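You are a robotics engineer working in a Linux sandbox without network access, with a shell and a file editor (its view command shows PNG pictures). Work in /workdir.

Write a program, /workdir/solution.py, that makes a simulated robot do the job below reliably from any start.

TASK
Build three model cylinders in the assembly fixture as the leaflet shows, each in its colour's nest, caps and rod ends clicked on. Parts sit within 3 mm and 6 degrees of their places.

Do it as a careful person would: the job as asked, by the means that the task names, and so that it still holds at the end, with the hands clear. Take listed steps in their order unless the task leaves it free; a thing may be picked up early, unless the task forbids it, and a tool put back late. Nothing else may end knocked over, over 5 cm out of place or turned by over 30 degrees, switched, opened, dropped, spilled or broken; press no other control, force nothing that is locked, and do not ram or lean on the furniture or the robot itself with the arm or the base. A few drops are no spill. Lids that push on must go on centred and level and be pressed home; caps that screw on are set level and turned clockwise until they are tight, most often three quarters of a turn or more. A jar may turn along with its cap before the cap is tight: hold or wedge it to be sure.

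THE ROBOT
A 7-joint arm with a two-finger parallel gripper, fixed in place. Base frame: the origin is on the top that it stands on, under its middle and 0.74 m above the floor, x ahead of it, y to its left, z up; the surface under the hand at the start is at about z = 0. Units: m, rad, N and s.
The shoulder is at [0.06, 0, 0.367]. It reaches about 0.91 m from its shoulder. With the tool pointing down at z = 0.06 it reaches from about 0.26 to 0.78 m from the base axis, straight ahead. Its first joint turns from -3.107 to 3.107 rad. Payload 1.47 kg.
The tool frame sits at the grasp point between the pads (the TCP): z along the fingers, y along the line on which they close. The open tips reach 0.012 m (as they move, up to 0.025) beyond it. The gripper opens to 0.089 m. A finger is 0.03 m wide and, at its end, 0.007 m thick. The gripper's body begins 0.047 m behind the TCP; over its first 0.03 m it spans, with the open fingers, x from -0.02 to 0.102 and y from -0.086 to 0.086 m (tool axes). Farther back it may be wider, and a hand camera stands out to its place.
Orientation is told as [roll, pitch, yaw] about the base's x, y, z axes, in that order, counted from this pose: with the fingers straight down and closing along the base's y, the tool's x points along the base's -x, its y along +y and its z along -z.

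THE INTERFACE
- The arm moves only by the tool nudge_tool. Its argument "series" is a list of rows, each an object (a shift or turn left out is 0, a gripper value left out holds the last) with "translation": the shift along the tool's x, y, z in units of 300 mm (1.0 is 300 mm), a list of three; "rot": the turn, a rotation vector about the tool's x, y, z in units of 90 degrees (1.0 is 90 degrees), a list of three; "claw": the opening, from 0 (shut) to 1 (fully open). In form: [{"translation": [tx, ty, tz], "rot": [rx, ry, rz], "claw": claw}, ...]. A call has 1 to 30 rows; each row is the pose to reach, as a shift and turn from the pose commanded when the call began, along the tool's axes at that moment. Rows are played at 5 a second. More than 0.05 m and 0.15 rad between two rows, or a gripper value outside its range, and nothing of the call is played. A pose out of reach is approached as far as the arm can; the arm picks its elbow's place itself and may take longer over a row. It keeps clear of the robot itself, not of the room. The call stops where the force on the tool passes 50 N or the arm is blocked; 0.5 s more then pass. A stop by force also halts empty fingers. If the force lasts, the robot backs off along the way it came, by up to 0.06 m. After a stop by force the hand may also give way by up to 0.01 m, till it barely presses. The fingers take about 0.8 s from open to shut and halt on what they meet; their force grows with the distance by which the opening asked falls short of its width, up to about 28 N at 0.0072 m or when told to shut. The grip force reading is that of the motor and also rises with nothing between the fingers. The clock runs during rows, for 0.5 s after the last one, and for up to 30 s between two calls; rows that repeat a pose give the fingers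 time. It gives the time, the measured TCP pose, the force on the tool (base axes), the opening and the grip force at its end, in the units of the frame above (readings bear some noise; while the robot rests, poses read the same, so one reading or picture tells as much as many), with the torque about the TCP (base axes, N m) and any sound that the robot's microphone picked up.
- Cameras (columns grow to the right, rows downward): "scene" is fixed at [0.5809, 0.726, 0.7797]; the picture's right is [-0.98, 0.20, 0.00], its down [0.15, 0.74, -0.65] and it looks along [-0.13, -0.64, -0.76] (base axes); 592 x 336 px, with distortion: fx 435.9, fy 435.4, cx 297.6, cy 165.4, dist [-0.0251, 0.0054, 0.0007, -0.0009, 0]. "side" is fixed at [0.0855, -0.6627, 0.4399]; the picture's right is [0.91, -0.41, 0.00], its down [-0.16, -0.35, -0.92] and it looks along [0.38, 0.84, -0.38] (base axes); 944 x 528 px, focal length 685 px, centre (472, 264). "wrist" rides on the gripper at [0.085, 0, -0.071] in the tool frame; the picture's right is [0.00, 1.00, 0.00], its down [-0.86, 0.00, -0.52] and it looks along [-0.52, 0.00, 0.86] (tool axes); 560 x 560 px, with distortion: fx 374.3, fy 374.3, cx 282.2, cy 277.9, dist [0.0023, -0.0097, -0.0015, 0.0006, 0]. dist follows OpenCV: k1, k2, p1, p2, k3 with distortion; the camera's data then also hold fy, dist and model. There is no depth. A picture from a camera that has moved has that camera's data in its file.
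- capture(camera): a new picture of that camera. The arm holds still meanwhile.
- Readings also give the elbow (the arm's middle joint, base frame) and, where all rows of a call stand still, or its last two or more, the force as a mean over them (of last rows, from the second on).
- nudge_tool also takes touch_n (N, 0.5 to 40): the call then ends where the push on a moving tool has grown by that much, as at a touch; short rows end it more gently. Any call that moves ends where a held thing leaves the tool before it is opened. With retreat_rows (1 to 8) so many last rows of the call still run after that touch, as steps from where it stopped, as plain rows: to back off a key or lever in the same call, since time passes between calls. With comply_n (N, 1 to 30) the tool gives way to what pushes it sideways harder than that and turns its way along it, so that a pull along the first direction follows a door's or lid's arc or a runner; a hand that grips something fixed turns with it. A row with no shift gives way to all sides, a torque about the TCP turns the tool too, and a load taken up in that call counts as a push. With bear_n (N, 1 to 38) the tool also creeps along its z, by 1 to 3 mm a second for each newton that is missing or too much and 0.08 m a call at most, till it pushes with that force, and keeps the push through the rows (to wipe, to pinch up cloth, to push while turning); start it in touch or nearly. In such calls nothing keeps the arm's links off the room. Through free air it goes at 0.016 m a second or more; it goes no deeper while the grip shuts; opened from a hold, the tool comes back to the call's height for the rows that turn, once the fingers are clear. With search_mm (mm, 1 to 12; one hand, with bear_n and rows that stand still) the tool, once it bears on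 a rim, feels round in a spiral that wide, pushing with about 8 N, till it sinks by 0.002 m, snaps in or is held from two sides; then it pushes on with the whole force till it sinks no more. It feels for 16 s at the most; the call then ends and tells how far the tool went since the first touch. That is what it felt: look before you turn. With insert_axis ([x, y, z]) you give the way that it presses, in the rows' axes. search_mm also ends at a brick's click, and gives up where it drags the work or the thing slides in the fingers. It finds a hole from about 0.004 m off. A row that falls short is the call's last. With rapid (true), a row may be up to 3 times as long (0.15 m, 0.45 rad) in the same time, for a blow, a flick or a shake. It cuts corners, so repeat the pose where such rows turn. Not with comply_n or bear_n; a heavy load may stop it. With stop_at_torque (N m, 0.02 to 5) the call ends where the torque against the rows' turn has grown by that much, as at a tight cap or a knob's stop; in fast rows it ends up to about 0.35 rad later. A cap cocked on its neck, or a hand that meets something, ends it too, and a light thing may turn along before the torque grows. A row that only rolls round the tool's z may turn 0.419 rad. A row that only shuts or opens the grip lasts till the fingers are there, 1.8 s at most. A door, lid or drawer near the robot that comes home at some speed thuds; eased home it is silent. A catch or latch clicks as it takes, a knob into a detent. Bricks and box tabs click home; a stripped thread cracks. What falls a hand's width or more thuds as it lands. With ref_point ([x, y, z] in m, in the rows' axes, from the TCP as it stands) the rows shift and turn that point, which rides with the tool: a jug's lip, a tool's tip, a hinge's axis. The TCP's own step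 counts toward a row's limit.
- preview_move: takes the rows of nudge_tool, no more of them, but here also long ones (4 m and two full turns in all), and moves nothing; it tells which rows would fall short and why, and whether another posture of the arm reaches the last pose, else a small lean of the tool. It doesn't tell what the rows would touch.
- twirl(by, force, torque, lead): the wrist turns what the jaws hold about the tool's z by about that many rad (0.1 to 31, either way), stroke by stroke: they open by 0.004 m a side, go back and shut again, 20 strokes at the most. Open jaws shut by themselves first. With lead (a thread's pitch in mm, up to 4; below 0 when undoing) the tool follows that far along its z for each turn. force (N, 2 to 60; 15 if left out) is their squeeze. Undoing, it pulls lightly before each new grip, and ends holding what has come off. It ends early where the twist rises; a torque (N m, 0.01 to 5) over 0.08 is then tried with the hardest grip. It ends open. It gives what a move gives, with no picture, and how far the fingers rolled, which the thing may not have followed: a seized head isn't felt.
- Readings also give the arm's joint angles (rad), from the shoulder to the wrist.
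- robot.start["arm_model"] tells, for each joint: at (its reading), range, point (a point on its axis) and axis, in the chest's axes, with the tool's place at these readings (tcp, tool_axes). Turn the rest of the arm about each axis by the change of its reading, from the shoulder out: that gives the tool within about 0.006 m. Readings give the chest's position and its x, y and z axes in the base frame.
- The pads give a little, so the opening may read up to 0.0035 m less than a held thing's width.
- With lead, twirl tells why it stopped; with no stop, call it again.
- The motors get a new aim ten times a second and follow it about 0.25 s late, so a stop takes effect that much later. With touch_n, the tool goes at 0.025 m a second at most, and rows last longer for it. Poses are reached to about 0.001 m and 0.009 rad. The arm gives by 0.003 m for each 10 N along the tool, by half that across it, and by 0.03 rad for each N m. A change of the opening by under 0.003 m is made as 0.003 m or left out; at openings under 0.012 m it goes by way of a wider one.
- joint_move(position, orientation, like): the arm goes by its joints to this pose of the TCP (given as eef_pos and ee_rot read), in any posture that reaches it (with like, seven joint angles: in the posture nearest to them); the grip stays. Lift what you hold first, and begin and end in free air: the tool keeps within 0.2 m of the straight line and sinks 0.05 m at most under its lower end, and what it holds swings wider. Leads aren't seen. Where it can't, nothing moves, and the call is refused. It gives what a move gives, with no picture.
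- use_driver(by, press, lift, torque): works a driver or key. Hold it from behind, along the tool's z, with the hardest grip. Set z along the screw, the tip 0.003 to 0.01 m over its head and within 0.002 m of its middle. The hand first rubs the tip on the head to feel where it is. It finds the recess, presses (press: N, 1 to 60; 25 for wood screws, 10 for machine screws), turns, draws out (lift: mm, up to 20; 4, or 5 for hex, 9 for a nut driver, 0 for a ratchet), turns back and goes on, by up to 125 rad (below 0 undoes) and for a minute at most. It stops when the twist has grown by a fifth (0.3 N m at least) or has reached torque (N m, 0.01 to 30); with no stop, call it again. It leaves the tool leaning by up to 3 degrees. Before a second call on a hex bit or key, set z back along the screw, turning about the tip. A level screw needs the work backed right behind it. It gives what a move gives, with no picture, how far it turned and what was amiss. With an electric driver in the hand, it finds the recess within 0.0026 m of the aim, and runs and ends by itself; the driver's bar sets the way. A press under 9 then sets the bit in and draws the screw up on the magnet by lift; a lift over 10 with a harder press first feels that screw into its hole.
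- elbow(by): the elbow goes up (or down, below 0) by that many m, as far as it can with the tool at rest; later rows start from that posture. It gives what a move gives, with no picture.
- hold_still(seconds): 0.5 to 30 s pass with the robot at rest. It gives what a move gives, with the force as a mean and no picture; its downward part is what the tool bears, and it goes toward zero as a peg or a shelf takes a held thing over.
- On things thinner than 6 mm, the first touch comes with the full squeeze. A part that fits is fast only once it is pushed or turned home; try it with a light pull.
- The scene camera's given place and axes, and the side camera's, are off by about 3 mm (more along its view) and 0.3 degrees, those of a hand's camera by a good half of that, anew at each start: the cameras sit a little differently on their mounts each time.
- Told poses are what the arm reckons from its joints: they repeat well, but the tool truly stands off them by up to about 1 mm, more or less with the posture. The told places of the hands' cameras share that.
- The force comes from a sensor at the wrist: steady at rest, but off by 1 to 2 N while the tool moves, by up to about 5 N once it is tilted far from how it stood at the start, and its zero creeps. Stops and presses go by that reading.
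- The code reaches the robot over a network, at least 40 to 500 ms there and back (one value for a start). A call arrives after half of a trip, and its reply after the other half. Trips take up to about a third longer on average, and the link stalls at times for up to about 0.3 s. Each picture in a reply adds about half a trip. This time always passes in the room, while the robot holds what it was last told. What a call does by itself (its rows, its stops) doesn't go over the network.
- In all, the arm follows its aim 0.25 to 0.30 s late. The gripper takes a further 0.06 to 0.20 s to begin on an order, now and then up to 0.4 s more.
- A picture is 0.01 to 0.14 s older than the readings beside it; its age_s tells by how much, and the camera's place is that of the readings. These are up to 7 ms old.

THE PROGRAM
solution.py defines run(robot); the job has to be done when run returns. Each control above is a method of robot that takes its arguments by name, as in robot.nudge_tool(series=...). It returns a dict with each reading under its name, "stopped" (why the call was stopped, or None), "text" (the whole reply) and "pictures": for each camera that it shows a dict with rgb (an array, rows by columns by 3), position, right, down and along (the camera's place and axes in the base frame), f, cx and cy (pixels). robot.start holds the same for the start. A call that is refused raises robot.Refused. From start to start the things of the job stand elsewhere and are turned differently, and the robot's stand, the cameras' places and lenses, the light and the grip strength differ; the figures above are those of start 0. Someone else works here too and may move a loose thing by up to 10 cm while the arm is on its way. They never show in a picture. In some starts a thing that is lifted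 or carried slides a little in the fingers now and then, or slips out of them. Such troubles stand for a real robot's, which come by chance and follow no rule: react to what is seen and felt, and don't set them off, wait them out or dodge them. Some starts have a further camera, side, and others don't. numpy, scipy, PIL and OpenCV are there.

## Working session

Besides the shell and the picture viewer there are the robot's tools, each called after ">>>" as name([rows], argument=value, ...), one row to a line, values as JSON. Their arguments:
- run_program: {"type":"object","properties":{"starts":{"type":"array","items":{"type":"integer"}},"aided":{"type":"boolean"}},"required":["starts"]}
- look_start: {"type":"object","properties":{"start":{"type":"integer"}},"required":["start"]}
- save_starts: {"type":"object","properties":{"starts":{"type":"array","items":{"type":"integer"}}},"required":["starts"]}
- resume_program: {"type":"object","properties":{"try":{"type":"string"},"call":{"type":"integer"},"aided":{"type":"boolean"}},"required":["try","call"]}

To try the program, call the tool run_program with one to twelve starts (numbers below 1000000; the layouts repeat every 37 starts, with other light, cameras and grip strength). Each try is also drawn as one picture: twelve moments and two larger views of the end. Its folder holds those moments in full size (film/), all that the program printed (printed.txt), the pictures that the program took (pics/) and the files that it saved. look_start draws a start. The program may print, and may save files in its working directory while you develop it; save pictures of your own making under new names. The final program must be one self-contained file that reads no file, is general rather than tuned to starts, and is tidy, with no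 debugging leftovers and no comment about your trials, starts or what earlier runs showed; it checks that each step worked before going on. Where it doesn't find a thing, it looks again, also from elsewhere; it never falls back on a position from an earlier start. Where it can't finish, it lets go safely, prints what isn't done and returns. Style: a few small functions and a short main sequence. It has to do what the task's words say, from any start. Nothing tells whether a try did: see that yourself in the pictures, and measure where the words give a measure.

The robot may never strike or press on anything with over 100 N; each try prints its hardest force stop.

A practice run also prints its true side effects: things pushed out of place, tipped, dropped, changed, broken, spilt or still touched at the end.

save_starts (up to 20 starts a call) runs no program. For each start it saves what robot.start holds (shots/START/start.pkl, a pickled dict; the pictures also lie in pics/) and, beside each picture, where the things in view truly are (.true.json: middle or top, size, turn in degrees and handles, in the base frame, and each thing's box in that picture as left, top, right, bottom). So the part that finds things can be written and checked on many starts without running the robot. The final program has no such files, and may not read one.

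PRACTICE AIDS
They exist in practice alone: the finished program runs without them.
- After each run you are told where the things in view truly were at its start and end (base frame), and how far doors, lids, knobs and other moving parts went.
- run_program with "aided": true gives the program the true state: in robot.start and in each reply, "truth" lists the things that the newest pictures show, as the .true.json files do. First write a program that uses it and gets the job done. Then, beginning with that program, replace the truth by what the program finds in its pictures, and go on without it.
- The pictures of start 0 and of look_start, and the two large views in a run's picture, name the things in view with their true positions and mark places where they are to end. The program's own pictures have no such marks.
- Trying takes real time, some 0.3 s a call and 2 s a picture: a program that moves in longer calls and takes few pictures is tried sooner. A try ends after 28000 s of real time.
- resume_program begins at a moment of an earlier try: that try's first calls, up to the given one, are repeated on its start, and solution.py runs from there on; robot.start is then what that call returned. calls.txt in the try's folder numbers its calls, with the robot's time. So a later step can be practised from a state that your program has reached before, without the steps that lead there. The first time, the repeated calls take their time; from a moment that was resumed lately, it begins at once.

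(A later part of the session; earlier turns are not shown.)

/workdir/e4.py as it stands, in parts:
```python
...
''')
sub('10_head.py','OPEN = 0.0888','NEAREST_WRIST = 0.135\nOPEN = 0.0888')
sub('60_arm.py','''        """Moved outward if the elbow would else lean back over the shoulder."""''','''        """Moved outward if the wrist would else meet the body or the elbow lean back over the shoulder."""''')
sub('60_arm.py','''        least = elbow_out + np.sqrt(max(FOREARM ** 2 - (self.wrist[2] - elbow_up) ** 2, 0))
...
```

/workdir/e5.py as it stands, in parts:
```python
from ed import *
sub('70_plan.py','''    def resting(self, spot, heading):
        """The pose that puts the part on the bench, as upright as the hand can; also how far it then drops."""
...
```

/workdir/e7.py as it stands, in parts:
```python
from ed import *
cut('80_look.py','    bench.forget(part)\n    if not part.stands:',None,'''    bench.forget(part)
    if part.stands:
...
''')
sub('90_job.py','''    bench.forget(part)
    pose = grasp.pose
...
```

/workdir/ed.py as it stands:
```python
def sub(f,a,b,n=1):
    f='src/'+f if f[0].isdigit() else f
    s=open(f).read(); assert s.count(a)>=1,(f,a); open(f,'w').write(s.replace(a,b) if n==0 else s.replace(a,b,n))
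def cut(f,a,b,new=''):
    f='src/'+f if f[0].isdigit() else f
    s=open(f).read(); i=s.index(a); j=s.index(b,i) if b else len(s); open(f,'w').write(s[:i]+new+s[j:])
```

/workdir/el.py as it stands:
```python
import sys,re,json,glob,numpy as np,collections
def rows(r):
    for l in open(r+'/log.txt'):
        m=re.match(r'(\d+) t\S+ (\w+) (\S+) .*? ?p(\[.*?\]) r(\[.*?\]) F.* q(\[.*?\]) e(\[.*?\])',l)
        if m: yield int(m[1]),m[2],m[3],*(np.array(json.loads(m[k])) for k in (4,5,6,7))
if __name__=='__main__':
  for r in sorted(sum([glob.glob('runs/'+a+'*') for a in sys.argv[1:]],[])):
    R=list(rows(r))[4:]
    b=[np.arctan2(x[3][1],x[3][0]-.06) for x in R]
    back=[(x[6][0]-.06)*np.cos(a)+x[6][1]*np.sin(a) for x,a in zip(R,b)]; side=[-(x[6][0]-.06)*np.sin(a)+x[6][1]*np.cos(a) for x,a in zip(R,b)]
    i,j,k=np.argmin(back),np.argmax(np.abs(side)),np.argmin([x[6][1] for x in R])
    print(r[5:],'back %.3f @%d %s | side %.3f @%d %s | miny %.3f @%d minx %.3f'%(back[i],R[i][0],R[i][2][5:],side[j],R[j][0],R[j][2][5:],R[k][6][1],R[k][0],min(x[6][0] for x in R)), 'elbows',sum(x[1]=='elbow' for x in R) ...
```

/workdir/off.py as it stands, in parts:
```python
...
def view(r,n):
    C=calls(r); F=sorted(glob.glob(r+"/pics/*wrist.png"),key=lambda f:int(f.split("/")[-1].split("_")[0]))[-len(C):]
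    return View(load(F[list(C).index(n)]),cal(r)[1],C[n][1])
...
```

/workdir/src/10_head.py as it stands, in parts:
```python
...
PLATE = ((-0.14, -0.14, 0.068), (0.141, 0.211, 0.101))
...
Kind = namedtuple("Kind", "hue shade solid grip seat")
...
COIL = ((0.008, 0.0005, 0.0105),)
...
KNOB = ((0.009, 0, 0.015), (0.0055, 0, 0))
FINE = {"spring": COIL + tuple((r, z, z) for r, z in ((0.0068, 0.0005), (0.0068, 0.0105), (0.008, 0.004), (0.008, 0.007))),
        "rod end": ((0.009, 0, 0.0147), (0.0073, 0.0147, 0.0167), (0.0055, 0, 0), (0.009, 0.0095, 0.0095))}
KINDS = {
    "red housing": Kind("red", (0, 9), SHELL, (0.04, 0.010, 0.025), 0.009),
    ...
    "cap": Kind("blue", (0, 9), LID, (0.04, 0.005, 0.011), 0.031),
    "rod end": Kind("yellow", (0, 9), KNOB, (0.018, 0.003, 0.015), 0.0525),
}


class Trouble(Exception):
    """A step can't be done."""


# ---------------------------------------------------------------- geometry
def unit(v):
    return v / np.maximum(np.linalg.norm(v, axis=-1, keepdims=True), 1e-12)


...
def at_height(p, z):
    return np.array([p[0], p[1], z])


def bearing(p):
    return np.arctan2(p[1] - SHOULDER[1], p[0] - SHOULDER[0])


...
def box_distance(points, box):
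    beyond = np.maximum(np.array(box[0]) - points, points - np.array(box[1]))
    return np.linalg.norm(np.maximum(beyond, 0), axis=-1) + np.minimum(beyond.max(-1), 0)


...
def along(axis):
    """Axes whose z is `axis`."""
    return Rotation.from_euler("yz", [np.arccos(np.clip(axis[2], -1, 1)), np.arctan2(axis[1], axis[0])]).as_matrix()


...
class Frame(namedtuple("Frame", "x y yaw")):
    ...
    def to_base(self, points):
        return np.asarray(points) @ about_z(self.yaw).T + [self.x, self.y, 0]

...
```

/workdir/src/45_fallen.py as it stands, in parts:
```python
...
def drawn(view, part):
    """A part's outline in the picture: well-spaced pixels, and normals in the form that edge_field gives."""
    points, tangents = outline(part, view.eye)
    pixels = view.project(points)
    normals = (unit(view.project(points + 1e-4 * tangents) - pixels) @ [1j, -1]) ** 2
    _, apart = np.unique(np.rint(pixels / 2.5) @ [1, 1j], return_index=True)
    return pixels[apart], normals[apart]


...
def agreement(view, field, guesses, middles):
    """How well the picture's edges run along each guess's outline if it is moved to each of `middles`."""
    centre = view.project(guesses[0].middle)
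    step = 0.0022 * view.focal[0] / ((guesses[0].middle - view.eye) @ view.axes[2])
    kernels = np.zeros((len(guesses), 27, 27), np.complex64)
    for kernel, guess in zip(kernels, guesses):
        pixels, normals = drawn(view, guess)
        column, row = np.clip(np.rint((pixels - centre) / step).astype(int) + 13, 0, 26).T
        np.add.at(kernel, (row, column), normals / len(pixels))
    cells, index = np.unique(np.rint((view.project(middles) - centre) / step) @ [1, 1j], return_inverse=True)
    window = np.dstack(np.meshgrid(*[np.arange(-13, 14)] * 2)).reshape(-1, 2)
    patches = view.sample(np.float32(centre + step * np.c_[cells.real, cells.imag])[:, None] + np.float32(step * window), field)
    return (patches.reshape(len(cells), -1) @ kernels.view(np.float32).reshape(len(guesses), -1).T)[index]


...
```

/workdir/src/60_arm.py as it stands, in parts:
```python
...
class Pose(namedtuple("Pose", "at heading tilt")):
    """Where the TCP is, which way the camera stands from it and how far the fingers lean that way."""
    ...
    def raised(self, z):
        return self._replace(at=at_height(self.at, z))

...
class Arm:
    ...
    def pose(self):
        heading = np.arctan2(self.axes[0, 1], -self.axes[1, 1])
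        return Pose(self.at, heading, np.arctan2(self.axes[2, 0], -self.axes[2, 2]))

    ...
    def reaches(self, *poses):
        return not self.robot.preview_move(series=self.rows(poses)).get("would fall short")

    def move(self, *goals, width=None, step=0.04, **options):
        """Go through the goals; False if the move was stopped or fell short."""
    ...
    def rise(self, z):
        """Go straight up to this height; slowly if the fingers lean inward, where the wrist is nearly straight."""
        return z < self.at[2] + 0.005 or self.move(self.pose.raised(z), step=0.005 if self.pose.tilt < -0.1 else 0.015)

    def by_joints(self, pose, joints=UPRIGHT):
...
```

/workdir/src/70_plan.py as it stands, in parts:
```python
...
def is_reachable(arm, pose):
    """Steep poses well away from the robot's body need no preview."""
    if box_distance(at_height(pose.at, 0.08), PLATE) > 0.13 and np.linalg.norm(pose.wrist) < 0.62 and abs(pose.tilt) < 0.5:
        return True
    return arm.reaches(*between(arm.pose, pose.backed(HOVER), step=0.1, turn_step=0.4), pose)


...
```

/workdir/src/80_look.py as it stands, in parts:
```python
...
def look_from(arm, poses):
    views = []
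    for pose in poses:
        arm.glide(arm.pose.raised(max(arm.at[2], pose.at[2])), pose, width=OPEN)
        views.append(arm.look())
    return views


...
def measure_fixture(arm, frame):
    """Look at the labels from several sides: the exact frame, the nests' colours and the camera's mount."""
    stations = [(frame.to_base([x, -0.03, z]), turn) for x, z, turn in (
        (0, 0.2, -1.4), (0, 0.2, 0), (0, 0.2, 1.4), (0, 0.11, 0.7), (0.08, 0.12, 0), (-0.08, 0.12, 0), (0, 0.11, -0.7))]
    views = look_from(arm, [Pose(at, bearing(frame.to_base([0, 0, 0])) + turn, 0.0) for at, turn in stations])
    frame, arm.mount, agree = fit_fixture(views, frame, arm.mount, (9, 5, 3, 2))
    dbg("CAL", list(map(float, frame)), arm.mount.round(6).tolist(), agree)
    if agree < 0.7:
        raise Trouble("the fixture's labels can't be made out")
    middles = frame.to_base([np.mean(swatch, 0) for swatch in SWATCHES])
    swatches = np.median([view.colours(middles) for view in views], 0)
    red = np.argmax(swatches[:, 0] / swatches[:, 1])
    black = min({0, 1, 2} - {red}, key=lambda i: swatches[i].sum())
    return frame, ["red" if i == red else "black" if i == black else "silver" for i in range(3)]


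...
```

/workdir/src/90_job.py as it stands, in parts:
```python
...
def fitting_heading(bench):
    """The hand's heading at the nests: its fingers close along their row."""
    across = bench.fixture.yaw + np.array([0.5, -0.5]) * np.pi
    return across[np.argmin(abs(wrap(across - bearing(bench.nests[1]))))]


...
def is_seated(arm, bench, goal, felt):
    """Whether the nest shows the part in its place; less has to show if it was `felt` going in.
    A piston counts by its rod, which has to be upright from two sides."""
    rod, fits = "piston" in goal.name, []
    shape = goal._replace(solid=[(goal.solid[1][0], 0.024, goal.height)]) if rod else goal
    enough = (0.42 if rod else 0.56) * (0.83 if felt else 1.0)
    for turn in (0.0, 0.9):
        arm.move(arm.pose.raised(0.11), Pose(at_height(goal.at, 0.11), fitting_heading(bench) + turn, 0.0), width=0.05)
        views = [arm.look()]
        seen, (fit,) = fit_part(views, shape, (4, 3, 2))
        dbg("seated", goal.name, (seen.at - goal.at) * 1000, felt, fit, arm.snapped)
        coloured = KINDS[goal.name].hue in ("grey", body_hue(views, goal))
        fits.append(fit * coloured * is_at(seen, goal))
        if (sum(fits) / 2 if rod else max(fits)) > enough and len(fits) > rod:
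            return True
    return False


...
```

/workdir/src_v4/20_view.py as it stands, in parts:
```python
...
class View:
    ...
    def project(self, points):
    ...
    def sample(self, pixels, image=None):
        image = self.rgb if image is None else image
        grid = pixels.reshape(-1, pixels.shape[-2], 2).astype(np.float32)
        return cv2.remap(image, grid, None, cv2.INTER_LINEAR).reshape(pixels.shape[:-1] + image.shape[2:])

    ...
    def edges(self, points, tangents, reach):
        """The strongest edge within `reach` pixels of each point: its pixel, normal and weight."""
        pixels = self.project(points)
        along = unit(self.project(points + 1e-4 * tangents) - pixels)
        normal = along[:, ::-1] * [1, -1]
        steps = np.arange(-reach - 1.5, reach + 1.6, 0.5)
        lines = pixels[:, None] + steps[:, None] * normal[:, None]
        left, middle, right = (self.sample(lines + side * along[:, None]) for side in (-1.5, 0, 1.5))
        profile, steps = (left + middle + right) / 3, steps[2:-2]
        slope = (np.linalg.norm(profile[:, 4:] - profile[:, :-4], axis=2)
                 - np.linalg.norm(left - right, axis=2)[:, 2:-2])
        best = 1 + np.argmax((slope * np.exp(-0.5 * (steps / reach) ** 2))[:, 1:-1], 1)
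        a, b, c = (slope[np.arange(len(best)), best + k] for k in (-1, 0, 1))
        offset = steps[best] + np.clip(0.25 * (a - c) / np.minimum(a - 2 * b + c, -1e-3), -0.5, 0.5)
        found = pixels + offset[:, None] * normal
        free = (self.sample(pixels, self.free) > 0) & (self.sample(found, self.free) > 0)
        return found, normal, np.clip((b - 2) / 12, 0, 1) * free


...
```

```bash
cd /workdir && python3 - <<'E'
from ed import *
cut('10_head.py','FINE = {','KINDS = {')
sub('10_head.py','''    "rod end": Kind("yellow", (0, 9), KNOB, (0.018, 0.003, 0.015), 0.0525),
}
''','''    "rod end": Kind("yellow", (0, 9), KNOB, (0.018, 0.003, 0.015), 0.0525),
}
# The small parts with the further edges that tell how they lie.
FINE = {
    "spring": COIL + ((0.0068, 0.0005, 0.0005), (0.0068, 0.0105, 0.0105), (0.008, 0.004, 0.004), (0.008, 0.007, 0.007)),
    "rod end": ((0.009, 0, 0.0147), (0.0073, 0.0147, 0.0167), (0.0055, 0, 0), (0.009, 0.0095, 0.0095)),
}
''')
sub('45_fallen.py','''    patches = view.sample(np.float32(centre + step * np.c_[cells.real, cells.imag])[:, None] + np.float32(step * window), field)
''','''    anchors = np.float32(centre + step * np.c_[cells.real, cells.imag])
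    patches = view.sample(anchors[:, None] + np.float32(step * window), field)
''')
sub('45_fallen.py','''    _, apart = np.unique(np.rint(pixels / 2.5) @ [1, 1j], return_index=True)
    return pixels[apart], normals[apart]''','''    _, spaced = np.unique(np.rint(pixels / 2.5) @ [1, 1j], return_index=True)
    return pixels[spaced], normals[spaced]''')
sub('20_view.py','''        along = unit(self.project(points + 1e-4 * tangents) - pixels)
        normal = along[:, ::-1] * [1, -1]''','''        course = unit(self.project(points + 1e-4 * tangents) - pixels)
        normal = course[:, ::-1] * [1, -1]''')
sub('20_view.py','side * along[:, None]','side * course[:, None]')
sub('60_arm.py','''        return z < self.at[2] + 0.005 or self.move(self.pose.raised(z), step=0.005 if self.pose.tilt < -0.1 else 0.015)
''','''        step = 0.005 if self.pose.tilt < -0.1 else 0.015
        return z < self.at[2] + 0.005 or self.move(self.pose.raised(z), step=step)
''')
sub('70_plan.py','''    if box_distance(at_height(pose.at, 0.08), PLATE) > 0.13 and np.linalg.norm(pose.wrist) < 0.62 and abs(pose.tilt) < 0.5:
        return True
    return arm.reaches(''','''    away = box_distance(at_height(pose.at, 0.08), PLATE) > 0.13
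    easy = away and np.linalg.norm(pose.wrist) < 0.62 and abs(pose.tilt) < 0.5
    return easy or arm.reaches(''')
cut('80_look.py','    stations = [(frame','    frame, arm.mount, agree','''    stations = [(0, 0.2, -1.4), (0, 0.2, 0), (0, 0.2, 1.4),
                (0, 0.11, 0.7), (0.08, 0.12, 0), (-0.08, 0.12, 0), (0, 0.11, -0.7)]
    outward = bearing(frame.to_base([0, 0, 0]))
    views = look_from(arm, [Pose(frame.to_base([x, -0.03, z]), outward + turn, 0.0) for x, z, turn in stations])
''')
sub('90_job.py','''        arm.move(arm.pose.raised(0.11), Pose(at_height(goal.at, 0.11), fitting_heading(bench) + turn, 0.0), width=0.05)
''','''        above = Pose(at_height(goal.at, 0.11), fitting_heading(bench) + turn, 0.0)
        arm.move(arm.pose.raised(0.11), above, width=0.05)
''')
import glob
for i,f in enumerate(sorted(glob.glob('src/*.py'))):
    s=open(f).read().strip('\n')+'\n'
    open(f,'w').write(('\n\n' if i else '')+s)
E
./build.sh && awk 'length>120{print FILENAME":"FNR": "length}' solution.py; python3 - <<'E'
import re
L=open('/workdir/solution.py').read().split('\n')
for i,l in enumerate(L):
    if re.match(r'(def|class) ',l) and not (L[i-1]==''==L[i-2] and L[i-3]!='' or L[i-1]=='' and L[i-2].startswith('# --')): print(i+1,l)
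    if l.startswith('# --') and not (L[i-1]==''==L[i-2] and L[i-3]!=''): print(i+1,l)
E
./build.sh dev && OMP_NUM_THREADS=1 python3 t45.py && OMP_NUM_THREADS=1 python3 t36.py 032_start38 && rm -rf src_v5 && cp -r src src_v5
```

```text
1313 solution.py
1372 solution.py
cap  | -0.60 -0.1>1.05 | -0.60 -0.0>1.05 | -0.60 -0.0>1.05 | -0.60 -0.0>1.05 | -0.60 -0.8>1.05 | -0.45 -1.0>1.05 | 0.65 -0.0>-0.60 | 0.65 -0.0>-0.60 0.5
red housing  | -0.60 -0.1>1.05 | -0.60 -0.0>1.05 | -0.60 -0.0>1.05 | -0.60 -0.0>1.05 | -0.60 1.0>1.05 | -0.60 -1.2>1.05 | 0.85 -0.0>-0.60 | 0.85 -0.0>-0.60 1.4
rod end  | -0.60 -0.1>1.05 | -0.60 -0.0>1.05 | -0.60 -0.0>1.05 | -0.60 -0.0>1.05 | -0.60 1.0>1.05 | 0.85 -0.0>-0.60 | 0.85 -0.0>-0.60 | 0.85 -0.0>-0.60 2.0
032_start38 15 16 [] EXTRA [('large piston', [0.097, -0.252], 0.27)]
```

>>> run_program(starts=[74,92,76,78,82,86,87,89,91,81,84,85], aided=true)

```text
start 74: the program ran to its end; ended at 962 s after 386 calls; force stops 0; side effects: none; picture: runs/037_start74/film.png
truly, at the start (base frame, m): red housing middle [0.704, 0.234, 0.013], turned -140.0 degrees; large piston middle [0.358, 0.404, 0.024], turned -178.0 degrees; short spring middle [0.233, -0.001, 0.006], turned -58.0 degrees; black housing middle [0.528, 0.289, 0.013], turned -172.0 degrees; small piston middle [0.41, 0.202, 0.024], turned 101.0 degrees; short spring middle [0.755, 0.185, 0.006], turned -48.0 degrees; silver housing middle [0.57, 0.09, 0.013], turned -150.0 degrees; large piston middle [0.613, 0.243, 0.024], turned 103.0 degrees; short spring middle [0.353, 0.224, 0.006], turned -114.0 degrees; blue cap middle [0.505, 0.018, 0.006], turned -101.0 degrees; rod end middle [0.155, -0.121, 0.009], turned -47.0 degrees; blue cap middle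 [0.346, -0.039, 0.006], turned 166.0 degrees; rod end middle [0.448, -0.071, 0.009], turned 144.0 degrees; blue cap middle [0.388, -0.137, 0.006], turned -88.0 degrees; rod end middle [0.296, 0.081, 0.009], turned 173.0 degrees
truly, at the end (base frame, m): red housing middle [0.493, 0.178, 0.022], turned 160.0 degrees; large piston middle [0.493, 0.178, 0.037], turned 94.0 degrees; short spring middle [0.493, 0.176, 0.025], turned -94.0 degrees; black housing middle [0.441, 0.125, 0.022], turned 113.0 degrees; small piston middle [0.44, 0.125, 0.037], turned 26.0 degrees; short spring middle [0.441, 0.125, 0.025], turned -120.0 degrees; silver housing middle [0.387, 0.072, 0.022], turned 157.0 degrees; large piston middle [0.387, 0.072, 0.037], turned 34.0 degrees; short spring middle [0.386, 0.072, 0.025], turned 171.0 degrees; blue cap middle [0.387, 0.072, 0.037], turned -147.0 degrees; rod end middle [0.44, 0.125, 0.061], turned -86.0 degrees; blue cap middle [0.441, 0.125, 0.037], turned 128.0 degrees; rod end middle [0.388, 0.072, 0.062], turned 107.0 degrees; blue cap middle [0.493, 0.178, 0.037], turned -103.0 degrees; rod end middle [0.493, 0.178, 0.061], turned 104.0 degrees; leaflet middle [0.662, -0.096, 0.133], turned -135.0 degrees
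All three cylinders are built.

start 92: the program ran to its end; ended at 864 s after 400 calls; force stops 0; side effects: none; picture: runs/037_start92/film.png
truly, at the start (base frame, m): red housing middle [0.391, -0.377, 0.013], turned 157.0 degrees; large piston middle [0.649, -0.281, 0.024], turned 15.0 degrees; short spring middle [0.656, -0.375, 0.006], turned -138.0 degrees; black housing middle [0.38, -0.056, 0.013], turned -124.0 degrees; small piston middle [0.318, -0.142, 0.024], turned 36.0 degrees; short spring middle [0.594, -0.275, 0.006], turned -123.0 degrees; silver housing middle [0.534, -0.167, 0.013], turned -128.0 degrees; large piston middle [0.226, -0.297, 0.024], turned -156.0 degrees; short spring middle [0.361, -0.322, 0.006], turned 10.0 degrees; blue cap middle [0.141, -0.366, 0.006], turned -121.0 degrees; blue cap middle [0.106, -0.224, 0.006], turned 126.0 degrees; rod end middle [0.193, -0.035, 0.009], turned 23.0 degrees; blue cap middle [0.003, -0.4, 0.006], turned 35.0 degrees; rod end middle [0.318, -0.283, 0.009], turned -75.0 degrees
truly, at the end (base frame, m): red housing middle [0.424, -0.223, 0.022], turned 120.0 degrees; large piston middle [0.275, -0.223, 0.037], turned -55.0 degrees; short spring middle [0.275, -0.224, 0.025], turned 156.0 degrees; black housing middle [0.35, -0.223, 0.022], turned 154.0 degrees; small piston middle [0.35, -0.223, 0.037], turned -24.0 degrees; short spring middle [0.424, -0.224, 0.025], turned 173.0 degrees; silver housing middle [0.275, -0.223, 0.022], turned 165.0 degrees; large piston middle [0.424, -0.223, 0.037], turned 173.0 degrees; short spring middle [0.35, -0.223, 0.025], turned -36.0 degrees; blue cap middle [0.35, -0.223, 0.037], turned -136.0 degrees; rod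 end middle [0.424, -0.223, 0.061], turned -114.0 degrees; blue cap middle [0.275, -0.223, 0.037], turned 111.0 degrees; rod end middle [0.275, -0.223, 0.061], turned -42.0 degrees; blue cap middle [0.424, -0.223, 0.037], turned 42.0 degrees; rod end middle [0.35, -0.223, 0.061], turned -76.0 degrees; leaflet middle [0.27, -0.53, 0.133], turned 179.0 degrees
All three cylinders are built.

start 76: the program ran to its end; ended at 808 s after 374 calls; force stops 0; side effects: none; picture: runs/037_start76/film.png
truly, at the start (base frame, m): red housing middle [0.422, 0.112, 0.013], turned -62.0 degrees; large piston middle [0.676, 0.336, 0.024], turned 13.0 degrees; short spring middle [0.832, 0.06, 0.006], turned -85.0 degrees; black housing middle [0.525, 0.087, 0.013], turned -155.0 degrees; small piston middle [0.608, 0.244, 0.024], turned -140.0 degrees; short spring middle [0.32, 0.307, 0.006], turned -162.0 degrees; silver housing middle [0.69, 0.093, 0.013], turned -62.0 degrees; large piston middle [0.544, 0.016, 0.024], turned -151.0 degrees; short spring middle [0.46, 0.032, 0.006], turned 29.0 degrees; blue cap middle [0.508, 0.257, 0.006], turned 83.0 degrees; rod end middle [0.309, 0.093, 0.009], turned 2.0 degrees; blue cap middle [0.238, 0.127, 0.006], turned -26.0 degrees; rod end middle [0.251, 0.317, 0.009], turned -127.0 degrees; blue cap middle [0.381, 0.278, 0.006], turned -66.0 degrees; rod end middle [0.168, 0.066, 0.009], turned -21.0 degrees
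truly, at the end (base frame, m): red housing middle [0.525, 0.176, 0.022], turned -49.0 degrees; large piston middle [0.376, 0.177, 0.037], turned 74.0 degrees; short spring middle [0.449, 0.177, 0.025], turned -11.0 degrees; black housing middle [0.45, 0.176, 0.022], turned -88.0 degrees; small piston middle [0.449, 0.176, 0.037], turned -73.0 degrees; short spring middle [0.524, 0.177, 0.025], turned -118.0 degrees; silver housing middle [0.375, 0.177, 0.022], turned 21.0 degrees; large piston middle [0.525, 0.177, 0.037], turned -48.0 degrees; short spring middle [0.374, 0.177, 0.025], turned 116.0 degrees; blue cap middle [0.45, 0.176, 0.037], turned 90.0 degrees; rod end middle [0.525, 0.176, 0.062], turned 69.0 degrees; blue cap middle [0.375, 0.177, 0.037], turned 27.0 degrees; rod end middle [0.45, 0.176, 0.062], turned -98.0 degrees; blue cap middle [0.525, 0.176, 0.037], turned -7.0 degrees; rod end middle [0.376, 0.177, 0.062], turned 54.0 degrees; leaflet middle [0.45, -0.136, 0.133], turned 180.0 degrees
All three cylinders are built.

start 78: the program ran to its end; ended at 692 s after 354 calls; force stops 0; side effects: none; picture: runs/037_start78/film.png
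truly, at the start (base frame, m): red housing middle [0.758, 0.136, 0.013], turned 157.0 degrees; large piston middle [0.679, 0.141, 0.024], turned -174.0 degrees; short spring middle [0.552, 0.238, 0.006], turned 10.0 degrees; black housing middle [0.71, 0.238, 0.013], turned 112.0 degrees; small piston middle [0.548, 0.082, 0.024], turned 92.0 degrees; short spring middle [0.629, 0.241, 0.006], turned -99.0 degrees; silver housing middle [0.55, 0.292, 0.013], turned -96.0 degrees; large piston middle [0.653, 0.314, 0.024], turned -53.0 degrees; short spring middle [0.389, 0.447, 0.006], turned -92.0 degrees; blue cap middle [0.441, 0.022, 0.006], turned -72.0 degrees; rod end middle [0.37, 0.293, 0.009], turned -50.0 degrees; blue cap middle [0.464, 0.319, 0.006], turned -98.0 degrees; rod end middle [0.458, 0.378, 0.009], turned 12.0 degrees; blue cap middle [0.251, 0.103, 0.006], turned -139.0 degrees; rod end middle [0.166, 0.174, 0.009], turned 34.0 degrees
truly, at the end (base frame, m): red housing middle [0.525, 0.177, 0.022], turned -117.0 degrees; large piston middle [0.375, 0.177, 0.037], turned -98.0 degrees; short spring middle [0.449, 0.177, 0.025], turned 18.0 degrees; black housing middle [0.449, 0.177, 0.022], turned 180.0 degrees; small piston middle [0.449, 0.176, 0.037], turned 174.0 degrees; short spring middle [0.376, 0.177, 0.025], turned -28.0 degrees; silver housing middle [0.375, 0.177, 0.022], turned -31.0 degrees; large piston middle [0.525, 0.177, 0.037], turned 10.0 degrees; short spring middle [0.523, 0.177, 0.025], turned -51.0 degrees; blue cap middle [0.449, 0.177, 0.037], turned 17.0 degrees; rod end middle [0.375, 0.177, 0.062], turned -5.0 degrees; blue cap middle [0.375, 0.177, 0.037], turned -45.0 degrees; rod end middle [0.449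, 0.176, 0.061], turned 56.0 degrees; blue cap middle [0.525, 0.177, 0.037], turned -78.0 degrees; rod end middle [0.525, 0.177, 0.061], turned 99.0 degrees; leaflet middle [0.45, -0.136, 0.133], turned -180.0 degrees
All three cylinders are built.

start 82: the program ran to its end; ended at 804 s after 349 calls; force stops 0; side effects: none; picture: runs/037_start82/film.png
truly, at the start (base frame, m): red housing middle [0.232, 0.396, 0.013], turned 115.0 degrees; large piston middle [0.196, 0.069, 0.024], turned 160.0 degrees; short spring middle [0.536, 0.153, 0.006], turned 80.0 degrees; black housing middle [0.16, 0.43, 0.013], turned 66.0 degrees; small piston middle [0.206, 0.255, 0.024], turned 74.0 degrees; short spring middle [0.646, 0.367, 0.006], turned 15.0 degrees; silver housing middle [0.328, 0.055, 0.013], turned 3.0 degrees; large piston middle [0.322, 0.289, 0.024], turned 92.0 degrees; short spring middle [0.442, 0.316, 0.006], turned 112.0 degrees; blue cap middle [0.642, 0.167, 0.006], turned -65.0 degrees; rod end middle [0.73, 0.173, 0.009], turned 70.0 degrees; blue cap middle [0.311, 0.136, 0.006], turned -120.0 degrees; rod end middle [0.65, -0.019, 0.009], turned -15.0 degrees; blue cap middle [0.538, 0.373, 0.006], turned 115.0 degrees; rod end middle [0.853, 0.146, 0.009], turned -3.0 degrees
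truly, at the end (base frame, m): red housing middle [0.374, 0.223, 0.022], turned 152.0 degrees; large piston middle [0.374, 0.223, 0.037], turned -140.0 degrees; short spring middle [0.45, 0.222, 0.025], turned 94.0 degrees; black housing middle [0.45, 0.223, 0.022], turned 81.0 degrees; small piston middle [0.45, 0.223, 0.037], turned 102.0 degrees; short spring middle [0.374, 0.223, 0.025], turned 78.0 degrees; silver housing middle [0.525, 0.223, 0.022], turned 84.0 degrees; large piston middle [0.525, 0.223, 0.037], turned 152.0 degrees; blue cap middle [0.45, 0.223, 0.037], turned 11.0 degrees; rod end middle [0.45, 0.223, 0.061], turned 146.0 degrees; blue cap middle [0.525, 0.223, 0.037], turned -54.0 degrees; rod end middle [0.525, 0.223, 0.061], turned 75.0 degrees; blue cap middle [0.374, 0.223, 0.037], turned 168.0 degrees; rod end middle [0.374, 0.223, 0.062], turned 81.0 degrees; leaflet middle [0.45, 0.536, 0.133], turned 0.0 degrees
All three cylinders are built.

start 86: the program ran to its end; ended at 655 s after 330 calls; force stops 0; side effects: none; picture: runs/037_start86/film.png
truly, at the start (base frame, m): red housing middle [0.573, 0.092, 0.013], turned -23.0 degrees; large piston middle [0.766, 0.022, 0.024], turned 141.0 degrees; short spring middle [0.476, -0.154, 0.006], turned -118.0 degrees; black housing middle [0.324, 0.128, 0.013], turned -156.0 degrees; small piston middle [0.612, 0.165, 0.024], turned 23.0 degrees; short spring middle [0.626, 0.303, 0.006], turned -18.0 degrees; silver housing middle [0.438, 0.182, 0.013], turned -167.0 degrees; large piston middle [0.765, 0.146, 0.024], turned -164.0 degrees; short spring middle [0.607, -0.001, 0.006], turned -89.0 degrees; blue cap middle [0.468, -0.004, 0.006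], turned -141.0 degrees; rod end middle [0.249, -0.137, 0.009], turned -115.0 degrees; blue cap middle [0.425, -0.093, 0.006], turned -136.0 degrees; rod end middle [0.495, -0.074, 0.009], turned 67.0 degrees; blue cap middle [0.271, -0.262, 0.006], turned -25.0 degrees; rod end middle [0.406, -0.201, 0.009], turned 41.0 degrees; leaflet middle [0.621, -0.204, 0.133], turned -135.0 degrees
truly, at the end (base frame, m): red housing middle [0.458, 0.072, 0.022], turned -66.0 degrees; short spring middle [0.352, -0.035, 0.025], turned -168.0 degrees; black housing middle [0.405, 0.019, 0.022], turned 144.0 degrees; small piston middle [0.405, 0.019, 0.037], turned -23.0 degrees; short spring middle [0.405, 0.018, 0.025], turned -74.0 degrees; silver housing middle [0.352, -0.034, 0.022], turned 126.0 degrees; large piston middle [0.458, 0.072, 0.037], turned 149.0 degrees; short spring middle [0.458, 0.071, 0.025], turned -118.0 degrees; blue cap middle [0.458, 0.072, 0.038], turned -132.0 degrees; rod end middle [0.351, -0.034, 0.061], turned -122.0 degrees; blue cap middle [0.352, -0.034, 0.037], turned -165.0 degrees; rod end middle [0.458, 0.072, 0.061], turned 31.0 degrees; blue cap middle [0.405, 0.019, 0.037], turned -10.0 degrees; rod end middle [0.405, 0.019, 0.061], turned 26.0 degrees; leaflet middle [0.621, -0.204, 0.133], turned -135.0 degrees
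All three cylinders are built.

start 87: the program ran to its end; ended at 893 s after 385 calls; force stops 0; side effects: none; picture: runs/037_start87/film.png
truly, at the start (base frame, m): red housing middle [0.426, 0.212, 0.013], turned 94.0 degrees; large piston middle [0.721, 0.316, 0.024], turned -55.0 degrees; short spring middle [0.69, 0.175, 0.006], turned 116.0 degrees; black housing middle [0.689, 0.254, 0.013], turned -134.0 degrees; small piston middle [0.615, 0.182, 0.024], turned 27.0 degrees; short spring middle [0.293, 0.193, 0.006], turned 49.0 degrees; silver housing middle [0.67, 0.426, 0.013], turned -13.0 degrees; large piston middle [0.611, 0.339, 0.024], turned 80.0 degrees; short spring middle [0.437, 0.054, 0.006], turned 15.0 degrees; blue cap middle [0.378, 0.366, 0.006], turned -88.0 degrees; rod end middle [0.242, 0.075, 0.009], turned 81.0 degrees; blue cap middle [0.563, 0.105, 0.006], turned -59.0 degrees; rod end middle [0.314, 0.259, 0.009], turned -179.0 degrees; blue cap middle [0.462, 0.276, 0.006], turned 127.0 degrees; rod end middle [0.362, -0.061, 0.009], turned -149.0 degrees; leaflet middle [0.684, -0.065, 0.133], turned -136.0 degrees
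truly, at the end (base frame, m): red housing middle [0.528, 0.213, 0.022], turned 93.0 degrees; large piston middle [0.423, 0.107, 0.037], turned -111.0 degrees; short spring middle [0.423, 0.105, 0.025], turned 88.0 degrees; black housing middle [0.476, 0.16, 0.022], turned 166.0 degrees; small piston middle [0.476, 0.16, 0.037], turned -23.0 degrees; short spring middle [0.477, 0.16, 0.025], turned -37.0 degrees; silver housing middle [0.423, 0.107, 0.022], turned -85.0 degrees; large piston middle [0.528, 0.213, 0.037], turned 7.0 degrees; short spring middle [0.529, 0.213, 0.025], turned 23.0 degrees; blue cap middle [0.423, 0.107, 0.037], turned -177.0 degrees; rod end middle [0.423, 0.107, 0.061], turned 12.0 degrees; blue cap middle [0.529, 0.214, 0.038], turned -121.0 degrees; rod end middle [0.476, 0.16, 0.062], turned 91.0 degrees; blue cap middle [0.476, 0.16, 0.037], turned 90.0 degrees; rod end middle [0.528, 0.213, 0.061], turned -180.0 degrees; leaflet middle [0.684, -0.065, 0.133], turned -136.0 degrees
All three cylinders are built.

start 89: the program ran to its end; ended at 875 s after 408 calls; force stops 0; side effects: none; picture: runs/037_start89/film.png
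truly, at the start (base frame, m): red housing middle [0.345, 0.41, 0.013], turned 164.0 degrees; large piston middle [0.488, 0.006, 0.024], turned -41.0 degrees; short spring middle [0.554, 0.009, 0.006], turned -44.0 degrees; black housing middle [0.774, 0.354, 0.013], turned 105.0 degrees; small piston middle [0.587, 0.377, 0.024], turned 108.0 degrees; short spring middle [0.432, 0.277, 0.006], turned 172.0 degrees; silver housing middle [0.654, 0.265, 0.013], turned 0.0 degrees; large piston middle [0.56, 0.284, 0.024], turned 96.0 degrees; short spring middle [0.364, 0.334, 0.006], turned 54.0 degrees; blue cap middle [0.375, -0.226, 0.006], turned 52.0 degrees; rod end middle [0.316, -0.154, 0.009], turned 18.0 degrees; blue cap middle [0.165, -0.16, 0.006], turned -65.0 degrees; rod end middle [0.399, -0.032, 0.009], turned 144.0 degrees; blue cap middle [0.257, -0.009, 0.006], turned 139.0 degrees; rod end middle [0.279, 0.164, 0.009], turned 82.0 degrees
truly, at the end (base frame, m): red housing middle [0.493, 0.178, 0.022], turned 71.0 degrees; large piston middle [0.493, 0.178, 0.037], turned -74.0 degrees; short spring middle [0.441, 0.124, 0.025], turned -77.0 degrees; black housing middle [0.44, 0.125, 0.022], turned 8.0 degrees; small piston middle [0.44, 0.125, 0.037], turned 26.0 degrees; short spring middle [0.494, 0.178, 0.025], turned 112.0 degrees; silver housing middle [0.387, 0.072, 0.022], turned -71.0 degrees; large piston middle [0.388, 0.073, 0.037], turned 21.0 degrees; short spring middle [0.388, 0.072, 0.025], turned -45.0 degrees; blue cap middle [0.387, 0.072, 0.037], turned 44.0 degrees; rod end middle [0.388, 0.073, 0.061], turned 0.0 degrees; blue cap middle [0.493, 0.178, 0.038], turned -43.0 degrees; rod end middle [0.493, 0.178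, 0.062], turned 107.0 degrees; blue cap middle [0.44, 0.125, 0.037], turned 95.0 degrees; rod end middle [0.441, 0.125, 0.062], turned 0.0 degrees; leaflet middle [0.662, -0.096, 0.133], turned -135.0 degrees
All three cylinders are built.

start 91: the program ran to its end; ended at 653 s after 336 calls; force stops 0; side effects: none; picture: runs/037_start91/film.png
truly, at the start (base frame, m): red housing middle [0.616, 0.304, 0.013], turned -16.0 degrees; large piston middle [0.502, 0.384, 0.024], turned 143.0 degrees; short spring middle [0.4, 0.281, 0.006], turned 105.0 degrees; black housing middle [0.811, 0.22, 0.013], turned -97.0 degrees; small piston middle [0.519, 0.321, 0.024], turned 162.0 degrees; short spring middle [0.369, 0.218, 0.006], turned -132.0 degrees; silver housing middle [0.661, 0.217, 0.013], turned 23.0 degrees; large piston middle [0.431, 0.331, 0.024], turned 111.0 degrees; short spring middle [0.528, 0.179, 0.006], turned 43.0 degrees; blue cap middle [0.435, 0.036, 0.006], turned -152.0 degrees; rod end middle [0.321, -0.051, 0.009], turned 85.0 degrees; blue cap middle [0.215, 0.148, 0.006], turned 115.0 degrees; rod end middle [0.301, 0.204, 0.009], turned 123.0 degrees; blue cap middle [0.29, 0.321, 0.006], turned -165.0 degrees; rod end middle [0.396, -0.016, 0.009], turned -36.0 degrees
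truly, at the end (base frame, m): red housing middle [0.457, 0.213, 0.022], turned -89.0 degrees; large piston middle [0.352, 0.109, 0.037], turned 62.0 degrees; short spring middle [0.353, 0.108, 0.025], turned 34.0 degrees; black housing middle [0.405, 0.161, 0.022], turned -151.0 degrees; small piston middle [0.406, 0.161, 0.037], turned 79.0 degrees; short spring middle [0.404, 0.16, 0.025], turned -130.0 degrees; silver housing middle [0.352, 0.108, 0.022], turned -45.0 degrees; large piston middle [0.457, 0.213, 0.037], turned 24.0 degrees; short spring middle [0.456, 0.212, 0.025], turned -38.0 degrees; blue cap middle [0.352, 0.108, 0.037], turned 156.0 degrees; rod end middle [0.458, 0.213, 0.062], turned 47.0 degrees; blue cap middle [0.457, 0.213, 0.037], turned 40.0 degrees; rod end middle [0.353, 0.109, 0.062], turned 40.0 degrees; blue cap middle [0.405, 0.161, 0.037], turned 98.0 degrees; rod end middle [0.406, 0.161, 0.061], turned -81.0 degrees; leaflet middle [0.599, -0.067, 0.133], turned -133.0 degrees
All three cylinders are built.

start 81: the program ran to its end; ended at 763 s after 380 calls; force stops 0; side effects: none; picture: runs/037_start81/film.png
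truly, at the start (base frame, m): red housing middle [0.721, 0.166, 0.013], turned -120.0 degrees; large piston middle [0.441, 0.197, 0.024], turned -159.0 degrees; short spring middle [0.602, 0.455, 0.006], turned -79.0 degrees; black housing middle [0.747, 0.387, 0.013], turned -13.0 degrees; small piston middle [0.736, 0.242, 0.024], turned 18.0 degrees; short spring middle [0.578, 0.032, 0.006], turned -10.0 degrees; silver housing middle [0.34, 0.068, 0.013], turned -29.0 degrees; large piston middle [0.843, 0.285, 0.024], turned 76.0 degrees; short spring middle [0.488, -0.024, 0.006], turned 3.0 degrees; blue cap middle [0.554, 0.242, 0.006], turned -160.0 degrees; rod end middle [0.345, -0.088, 0.009], turned -65.0 degrees; blue cap middle [0.321, 0.001, 0.006], turned -137.0 degrees; rod end middle [0.431, -0.141, 0.009], turned 91.0 degrees; blue cap middle [0.198, -0.033, 0.006], turned 151.0 degrees; rod end middle [0.399, 0.104, 0.009], turned 100.0 degrees; leaflet middle [0.71, -0.083, 0.133], turned -135.0 degrees
truly, at the end (base frame, m): red housing middle [0.528, 0.142, 0.022], turned -180.0 degrees; large piston middle [0.529, 0.143, 0.037], turned 126.0 degrees; short spring middle [0.422, 0.037, 0.025], turned -152.0 degrees; black housing middle [0.476, 0.09, 0.022], turned -90.0 degrees; small piston middle [0.476, 0.09, 0.037], turned -51.0 degrees; short spring middle [0.476, 0.088, 0.025], turned -49.0 degrees; silver housing middle [0.423, 0.037, 0.022], turned -59.0 degrees; large piston middle [0.423, 0.037, 0.037], turned 7.0 degrees; short spring middle [0.528, 0.143, 0.025], turned -50.0 degrees; blue cap middle [0.423, 0.037, 0.037], turned 132.0 degrees; rod end middle [0.529, 0.143, 0.061], turned -93.0 degrees; blue cap middle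 [0.476, 0.09, 0.037], turned 176.0 degrees; rod end middle [0.476, 0.09, 0.061], turned 69.0 degrees; blue cap middle [0.528, 0.142, 0.037], turned 123.0 degrees; rod end middle [0.424, 0.036, 0.062], turned 99.0 degrees; leaflet middle [0.71, -0.083, 0.133], turned -135.0 degrees
All three cylinders are built.

start 84: the program ran to its end; ended at 755 s after 330 calls; force stops 0; side effects: none; picture: runs/037_start84/film.png
truly, at the start (base frame, m): red housing middle [0.672, 0.099, 0.013], turned 159.0 degrees; large piston middle [0.614, 0.45, 0.024], turned -30.0 degrees; short spring middle [0.331, -0.119, 0.006], turned -107.0 degrees; black housing middle [0.729, 0.238, 0.013], turned -1.0 degrees; small piston middle [0.871, 0.22, 0.024], turned -36.0 degrees; short spring middle [0.671, 0.281, 0.006], turned 174.0 degrees; silver housing middle [0.554, 0.335, 0.013], turned 63.0 degrees; large piston middle [0.523, 0.403, 0.024], turned 124.0 degrees; short spring middle [0.545, 0.016, 0.006], turned -89.0 degrees; blue cap middle [0.351, 0.227, 0.006], turned -97.0 degrees; rod end middle [0.423, 0.197, 0.009], turned -94.0 degrees; blue cap middle [0.457, -0.05, 0.006], turned -85.0 degrees; rod end middle [0.293, 0.034, 0.009], turned 41.0 degrees; blue cap middle [0.418, -0.121, 0.006], turned -177.0 degrees; rod end middle [0.5, 0.04, 0.009], turned 14.0 degrees; leaflet middle [0.732, -0.096, 0.133], turned -135.0 degrees
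truly, at the end (base frame, m): red housing middle [0.564, 0.178, 0.022], turned 113.0 degrees; large piston middle [0.564, 0.178, 0.037], turned -101.0 degrees; short spring middle [0.563, 0.177, 0.025], turned -110.0 degrees; black housing middle [0.511, 0.125, 0.022], turned -69.0 degrees; small piston middle [0.51, 0.125, 0.037], turned -99.0 degrees; short spring middle [0.457, 0.072, 0.025], turned 108.0 degrees; silver housing middle [0.458, 0.072, 0.022], turned -14.0 degrees; large piston middle [0.457, 0.072, 0.037], turned 53.0 degrees; short spring middle [0.51, 0.124, 0.025], turned -134.0 degrees; blue cap middle [0.458, 0.072, 0.037], turned -174.0 degrees; rod end middle [0.564, 0.178, 0.061], turned -170.0 degrees; blue cap middle [0.511, 0.125, 0.037], turned -122.0 degrees; rod end middle [0.457, 0.072, 0.061], turned -14.0 degrees; blue cap middle [0.564, 0.178, 0.037], turned 159.0 degrees; rod end middle [0.51, 0.125, 0.061], turned 16.0 degrees; leaflet middle [0.732, -0.096, 0.133], turned -135.0 degrees
All three cylinders are built.

start 85: the program ran to its end; ended at 718 s after 354 calls; force stops 0; side effects: none; picture: runs/037_start85/film.png
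truly, at the start (base frame, m): red housing middle [0.725, -0.171, 0.013], turned 70.0 degrees; large piston middle [0.832, -0.237, 0.024], turned -72.0 degrees; short spring middle [0.301, -0.36, 0.006], turned -79.0 degrees; black housing middle [0.733, -0.373, 0.013], turned 78.0 degrees; small piston middle [0.612, -0.11, 0.024], turned 120.0 degrees; short spring middle [0.357, -0.116, 0.006], turned 78.0 degrees; silver housing middle [0.705, -0.269, 0.013], turned -150.0 degrees; large piston middle [0.595, -0.382, 0.024], turned 162.0 degrees; short spring middle [0.423, -0.278, 0.006], turned 144.0 degrees; blue cap middle [0.479, -0.354, 0.006], turned -5.0 degrees; rod end middle [0.58, -0.165, 0.009], turned 14.0 degrees; blue cap middle [0.285, -0.146, 0.006], turned 47.0 degrees; rod end middle [0.195, -0.187, 0.009], turned -16.0 degrees; blue cap middle [0.181, -0.268, 0.006], turned 102.0 degrees; rod end middle [0.236, -0.355, 0.009], turned -149.0 degrees; pressure gauge middle [-0.09, -0.232, 0.026], turned 180.0 degrees
truly, at the end (base frame, m): red housing middle [0.524, -0.223, 0.022], turned 1.0 degrees; large piston middle [0.375, -0.224, 0.037], turned -148.0 degrees; short spring middle [0.374, -0.225, 0.025], turned -123.0 degrees; black housing middle [0.45, -0.223, 0.022], turned 21.0 degrees; small piston middle [0.45, -0.224, 0.037], turned 41.0 degrees; short spring middle [0.45, -0.223, 0.025], turned 24.0 degrees; silver housing middle [0.375, -0.223, 0.022], turned 143.0 degrees; large piston middle [0.525, -0.224, 0.037], turned 117.0 degrees; short spring middle [0.525, -0.225, 0.025], turned 138.0 degrees; blue cap middle [0.45, -0.223, 0.037], turned -54.0 degrees; rod end middle [0.45, -0.224, 0.062], turned -106.0 degrees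; blue cap middle [0.524, -0.223, 0.037], turned -13.0 degrees; rod end middle [0.375, -0.224, 0.062], turned -24.0 degrees; blue cap middle [0.375, -0.223, 0.037], turned 80.0 degrees; rod end middle [0.525, -0.224, 0.061], turned -178.0 degrees; leaflet middle [0.45, -0.536, 0.133], turned 180.0 degrees
All three cylinders are built.
```

```bash
cd /workdir && ls && grep -l "leant\|REFUSED\|CRASH" runs/037*/log.txt; python3 el.py 037 | tail -30; cat build.sh
```

```text
__pycache__
base.py
build.sh
cam.py
cs.py
dev.py
ds.py
e1.py
e2.py
e3.py
e4.py
e5.py
e6.py
e7.py
ed.py
el.py
ev.py
ev2.py
fk.py
inject.py
lg.sh
mont.py
off.py
offset.py
pics
replay.py
resume.py
runs
shots
sm.py
solution.py
src
src_v1
src_v2
src_v3
src_v4
src_v5
start0
t1.py
t10.py
t11.py
t12.py
t13.py
t14.py
t15.py
t16.py
t17.py
t18.py
t19.py
t2.py
t20.py
t21.py
t22.py
t23.py
t24.py
t25.py
t26.py
t27.py
t28.py
t29.py
t3.py
t30.py
t31.py
t32.py
t33.py
t34.py
t35.py
t36.py
t37.py
t38.py
t39.py
t4.py
t40.py
t41.py
t42.py
t43.py
t44.py
t45.py
t5.py
t6.py
t6b.py
t7.py
t8.py
t9.py
tr.py
ts.sh
vis.py
037_start74 back -0.075 @33 look_from<survey | side 0.095 @169 carry<insert | miny -0.126 @330 minx -0.018 elbows 0
037_start76 back -0.075 @32 look_from<survey | side -0.100 @164 carry<insert | miny -0.045 @294 minx -0.008 elbows 0
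037_start78 back -0.074 @31 look_from<survey | side 0.076 @33 look_from<survey | miny -0.047 @34 minx -0.028 elbows 0
037_start81 back -0.077 @33 look_from<survey | side 0.071 @160 travel<look_round | miny -0.068 @248 minx -0.025 elbows 0
037_start82 back -0.075 @22 look_from<survey | side -0.097 @135 carry<insert | miny -0.039 @25 minx -0.019 elbows 0
037_start84 back -0.076 @33 look_from<survey | side 0.088 @222 carry<insert | miny -0.056 @171 minx -0.015 elbows 0
037_start85 back -0.075 @35 look_from<survey | side -0.072 @32 look_from<survey | miny -0.167 @82 minx -0.018 elbows 0
037_start86 back -0.078 @37 look_from<survey | side 0.081 @38 look_from<survey | miny -0.095 @315 minx -0.026 elbows 0
037_start87 back -0.074 @33 look_from<survey | side 0.091 @308 carry<insert | miny -0.003 @35 minx -0.017 elbows 0
037_start89 back -0.075 @33 look_from<survey | side 0.081 @125 carry<insert | miny -0.131 @252 minx -0.018 elbows 0
037_start91 back -0.081 @34 look_from<survey | side 0.113 @35 look_from<survey | miny -0.067 @217 minx -0.071 elbows 0
037_start92 back -0.080 @38 look_from<survey | side 0.093 @39 look_from<survey | miny -0.191 @236 minx -0.013 elbows 0
#!/bin/bash
cd /workdir
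if [ "$1" = dev ]; then cat src/[0-9]*.py dev.py > solution.py; else cat src/[0-9]*.py | grep -v '^ *dbg(' > solution.py; fi
[ -n "$2" ] && cat $2.py >> solution.py
python3 -m py_compile solution.py && wc -l solution.py
```

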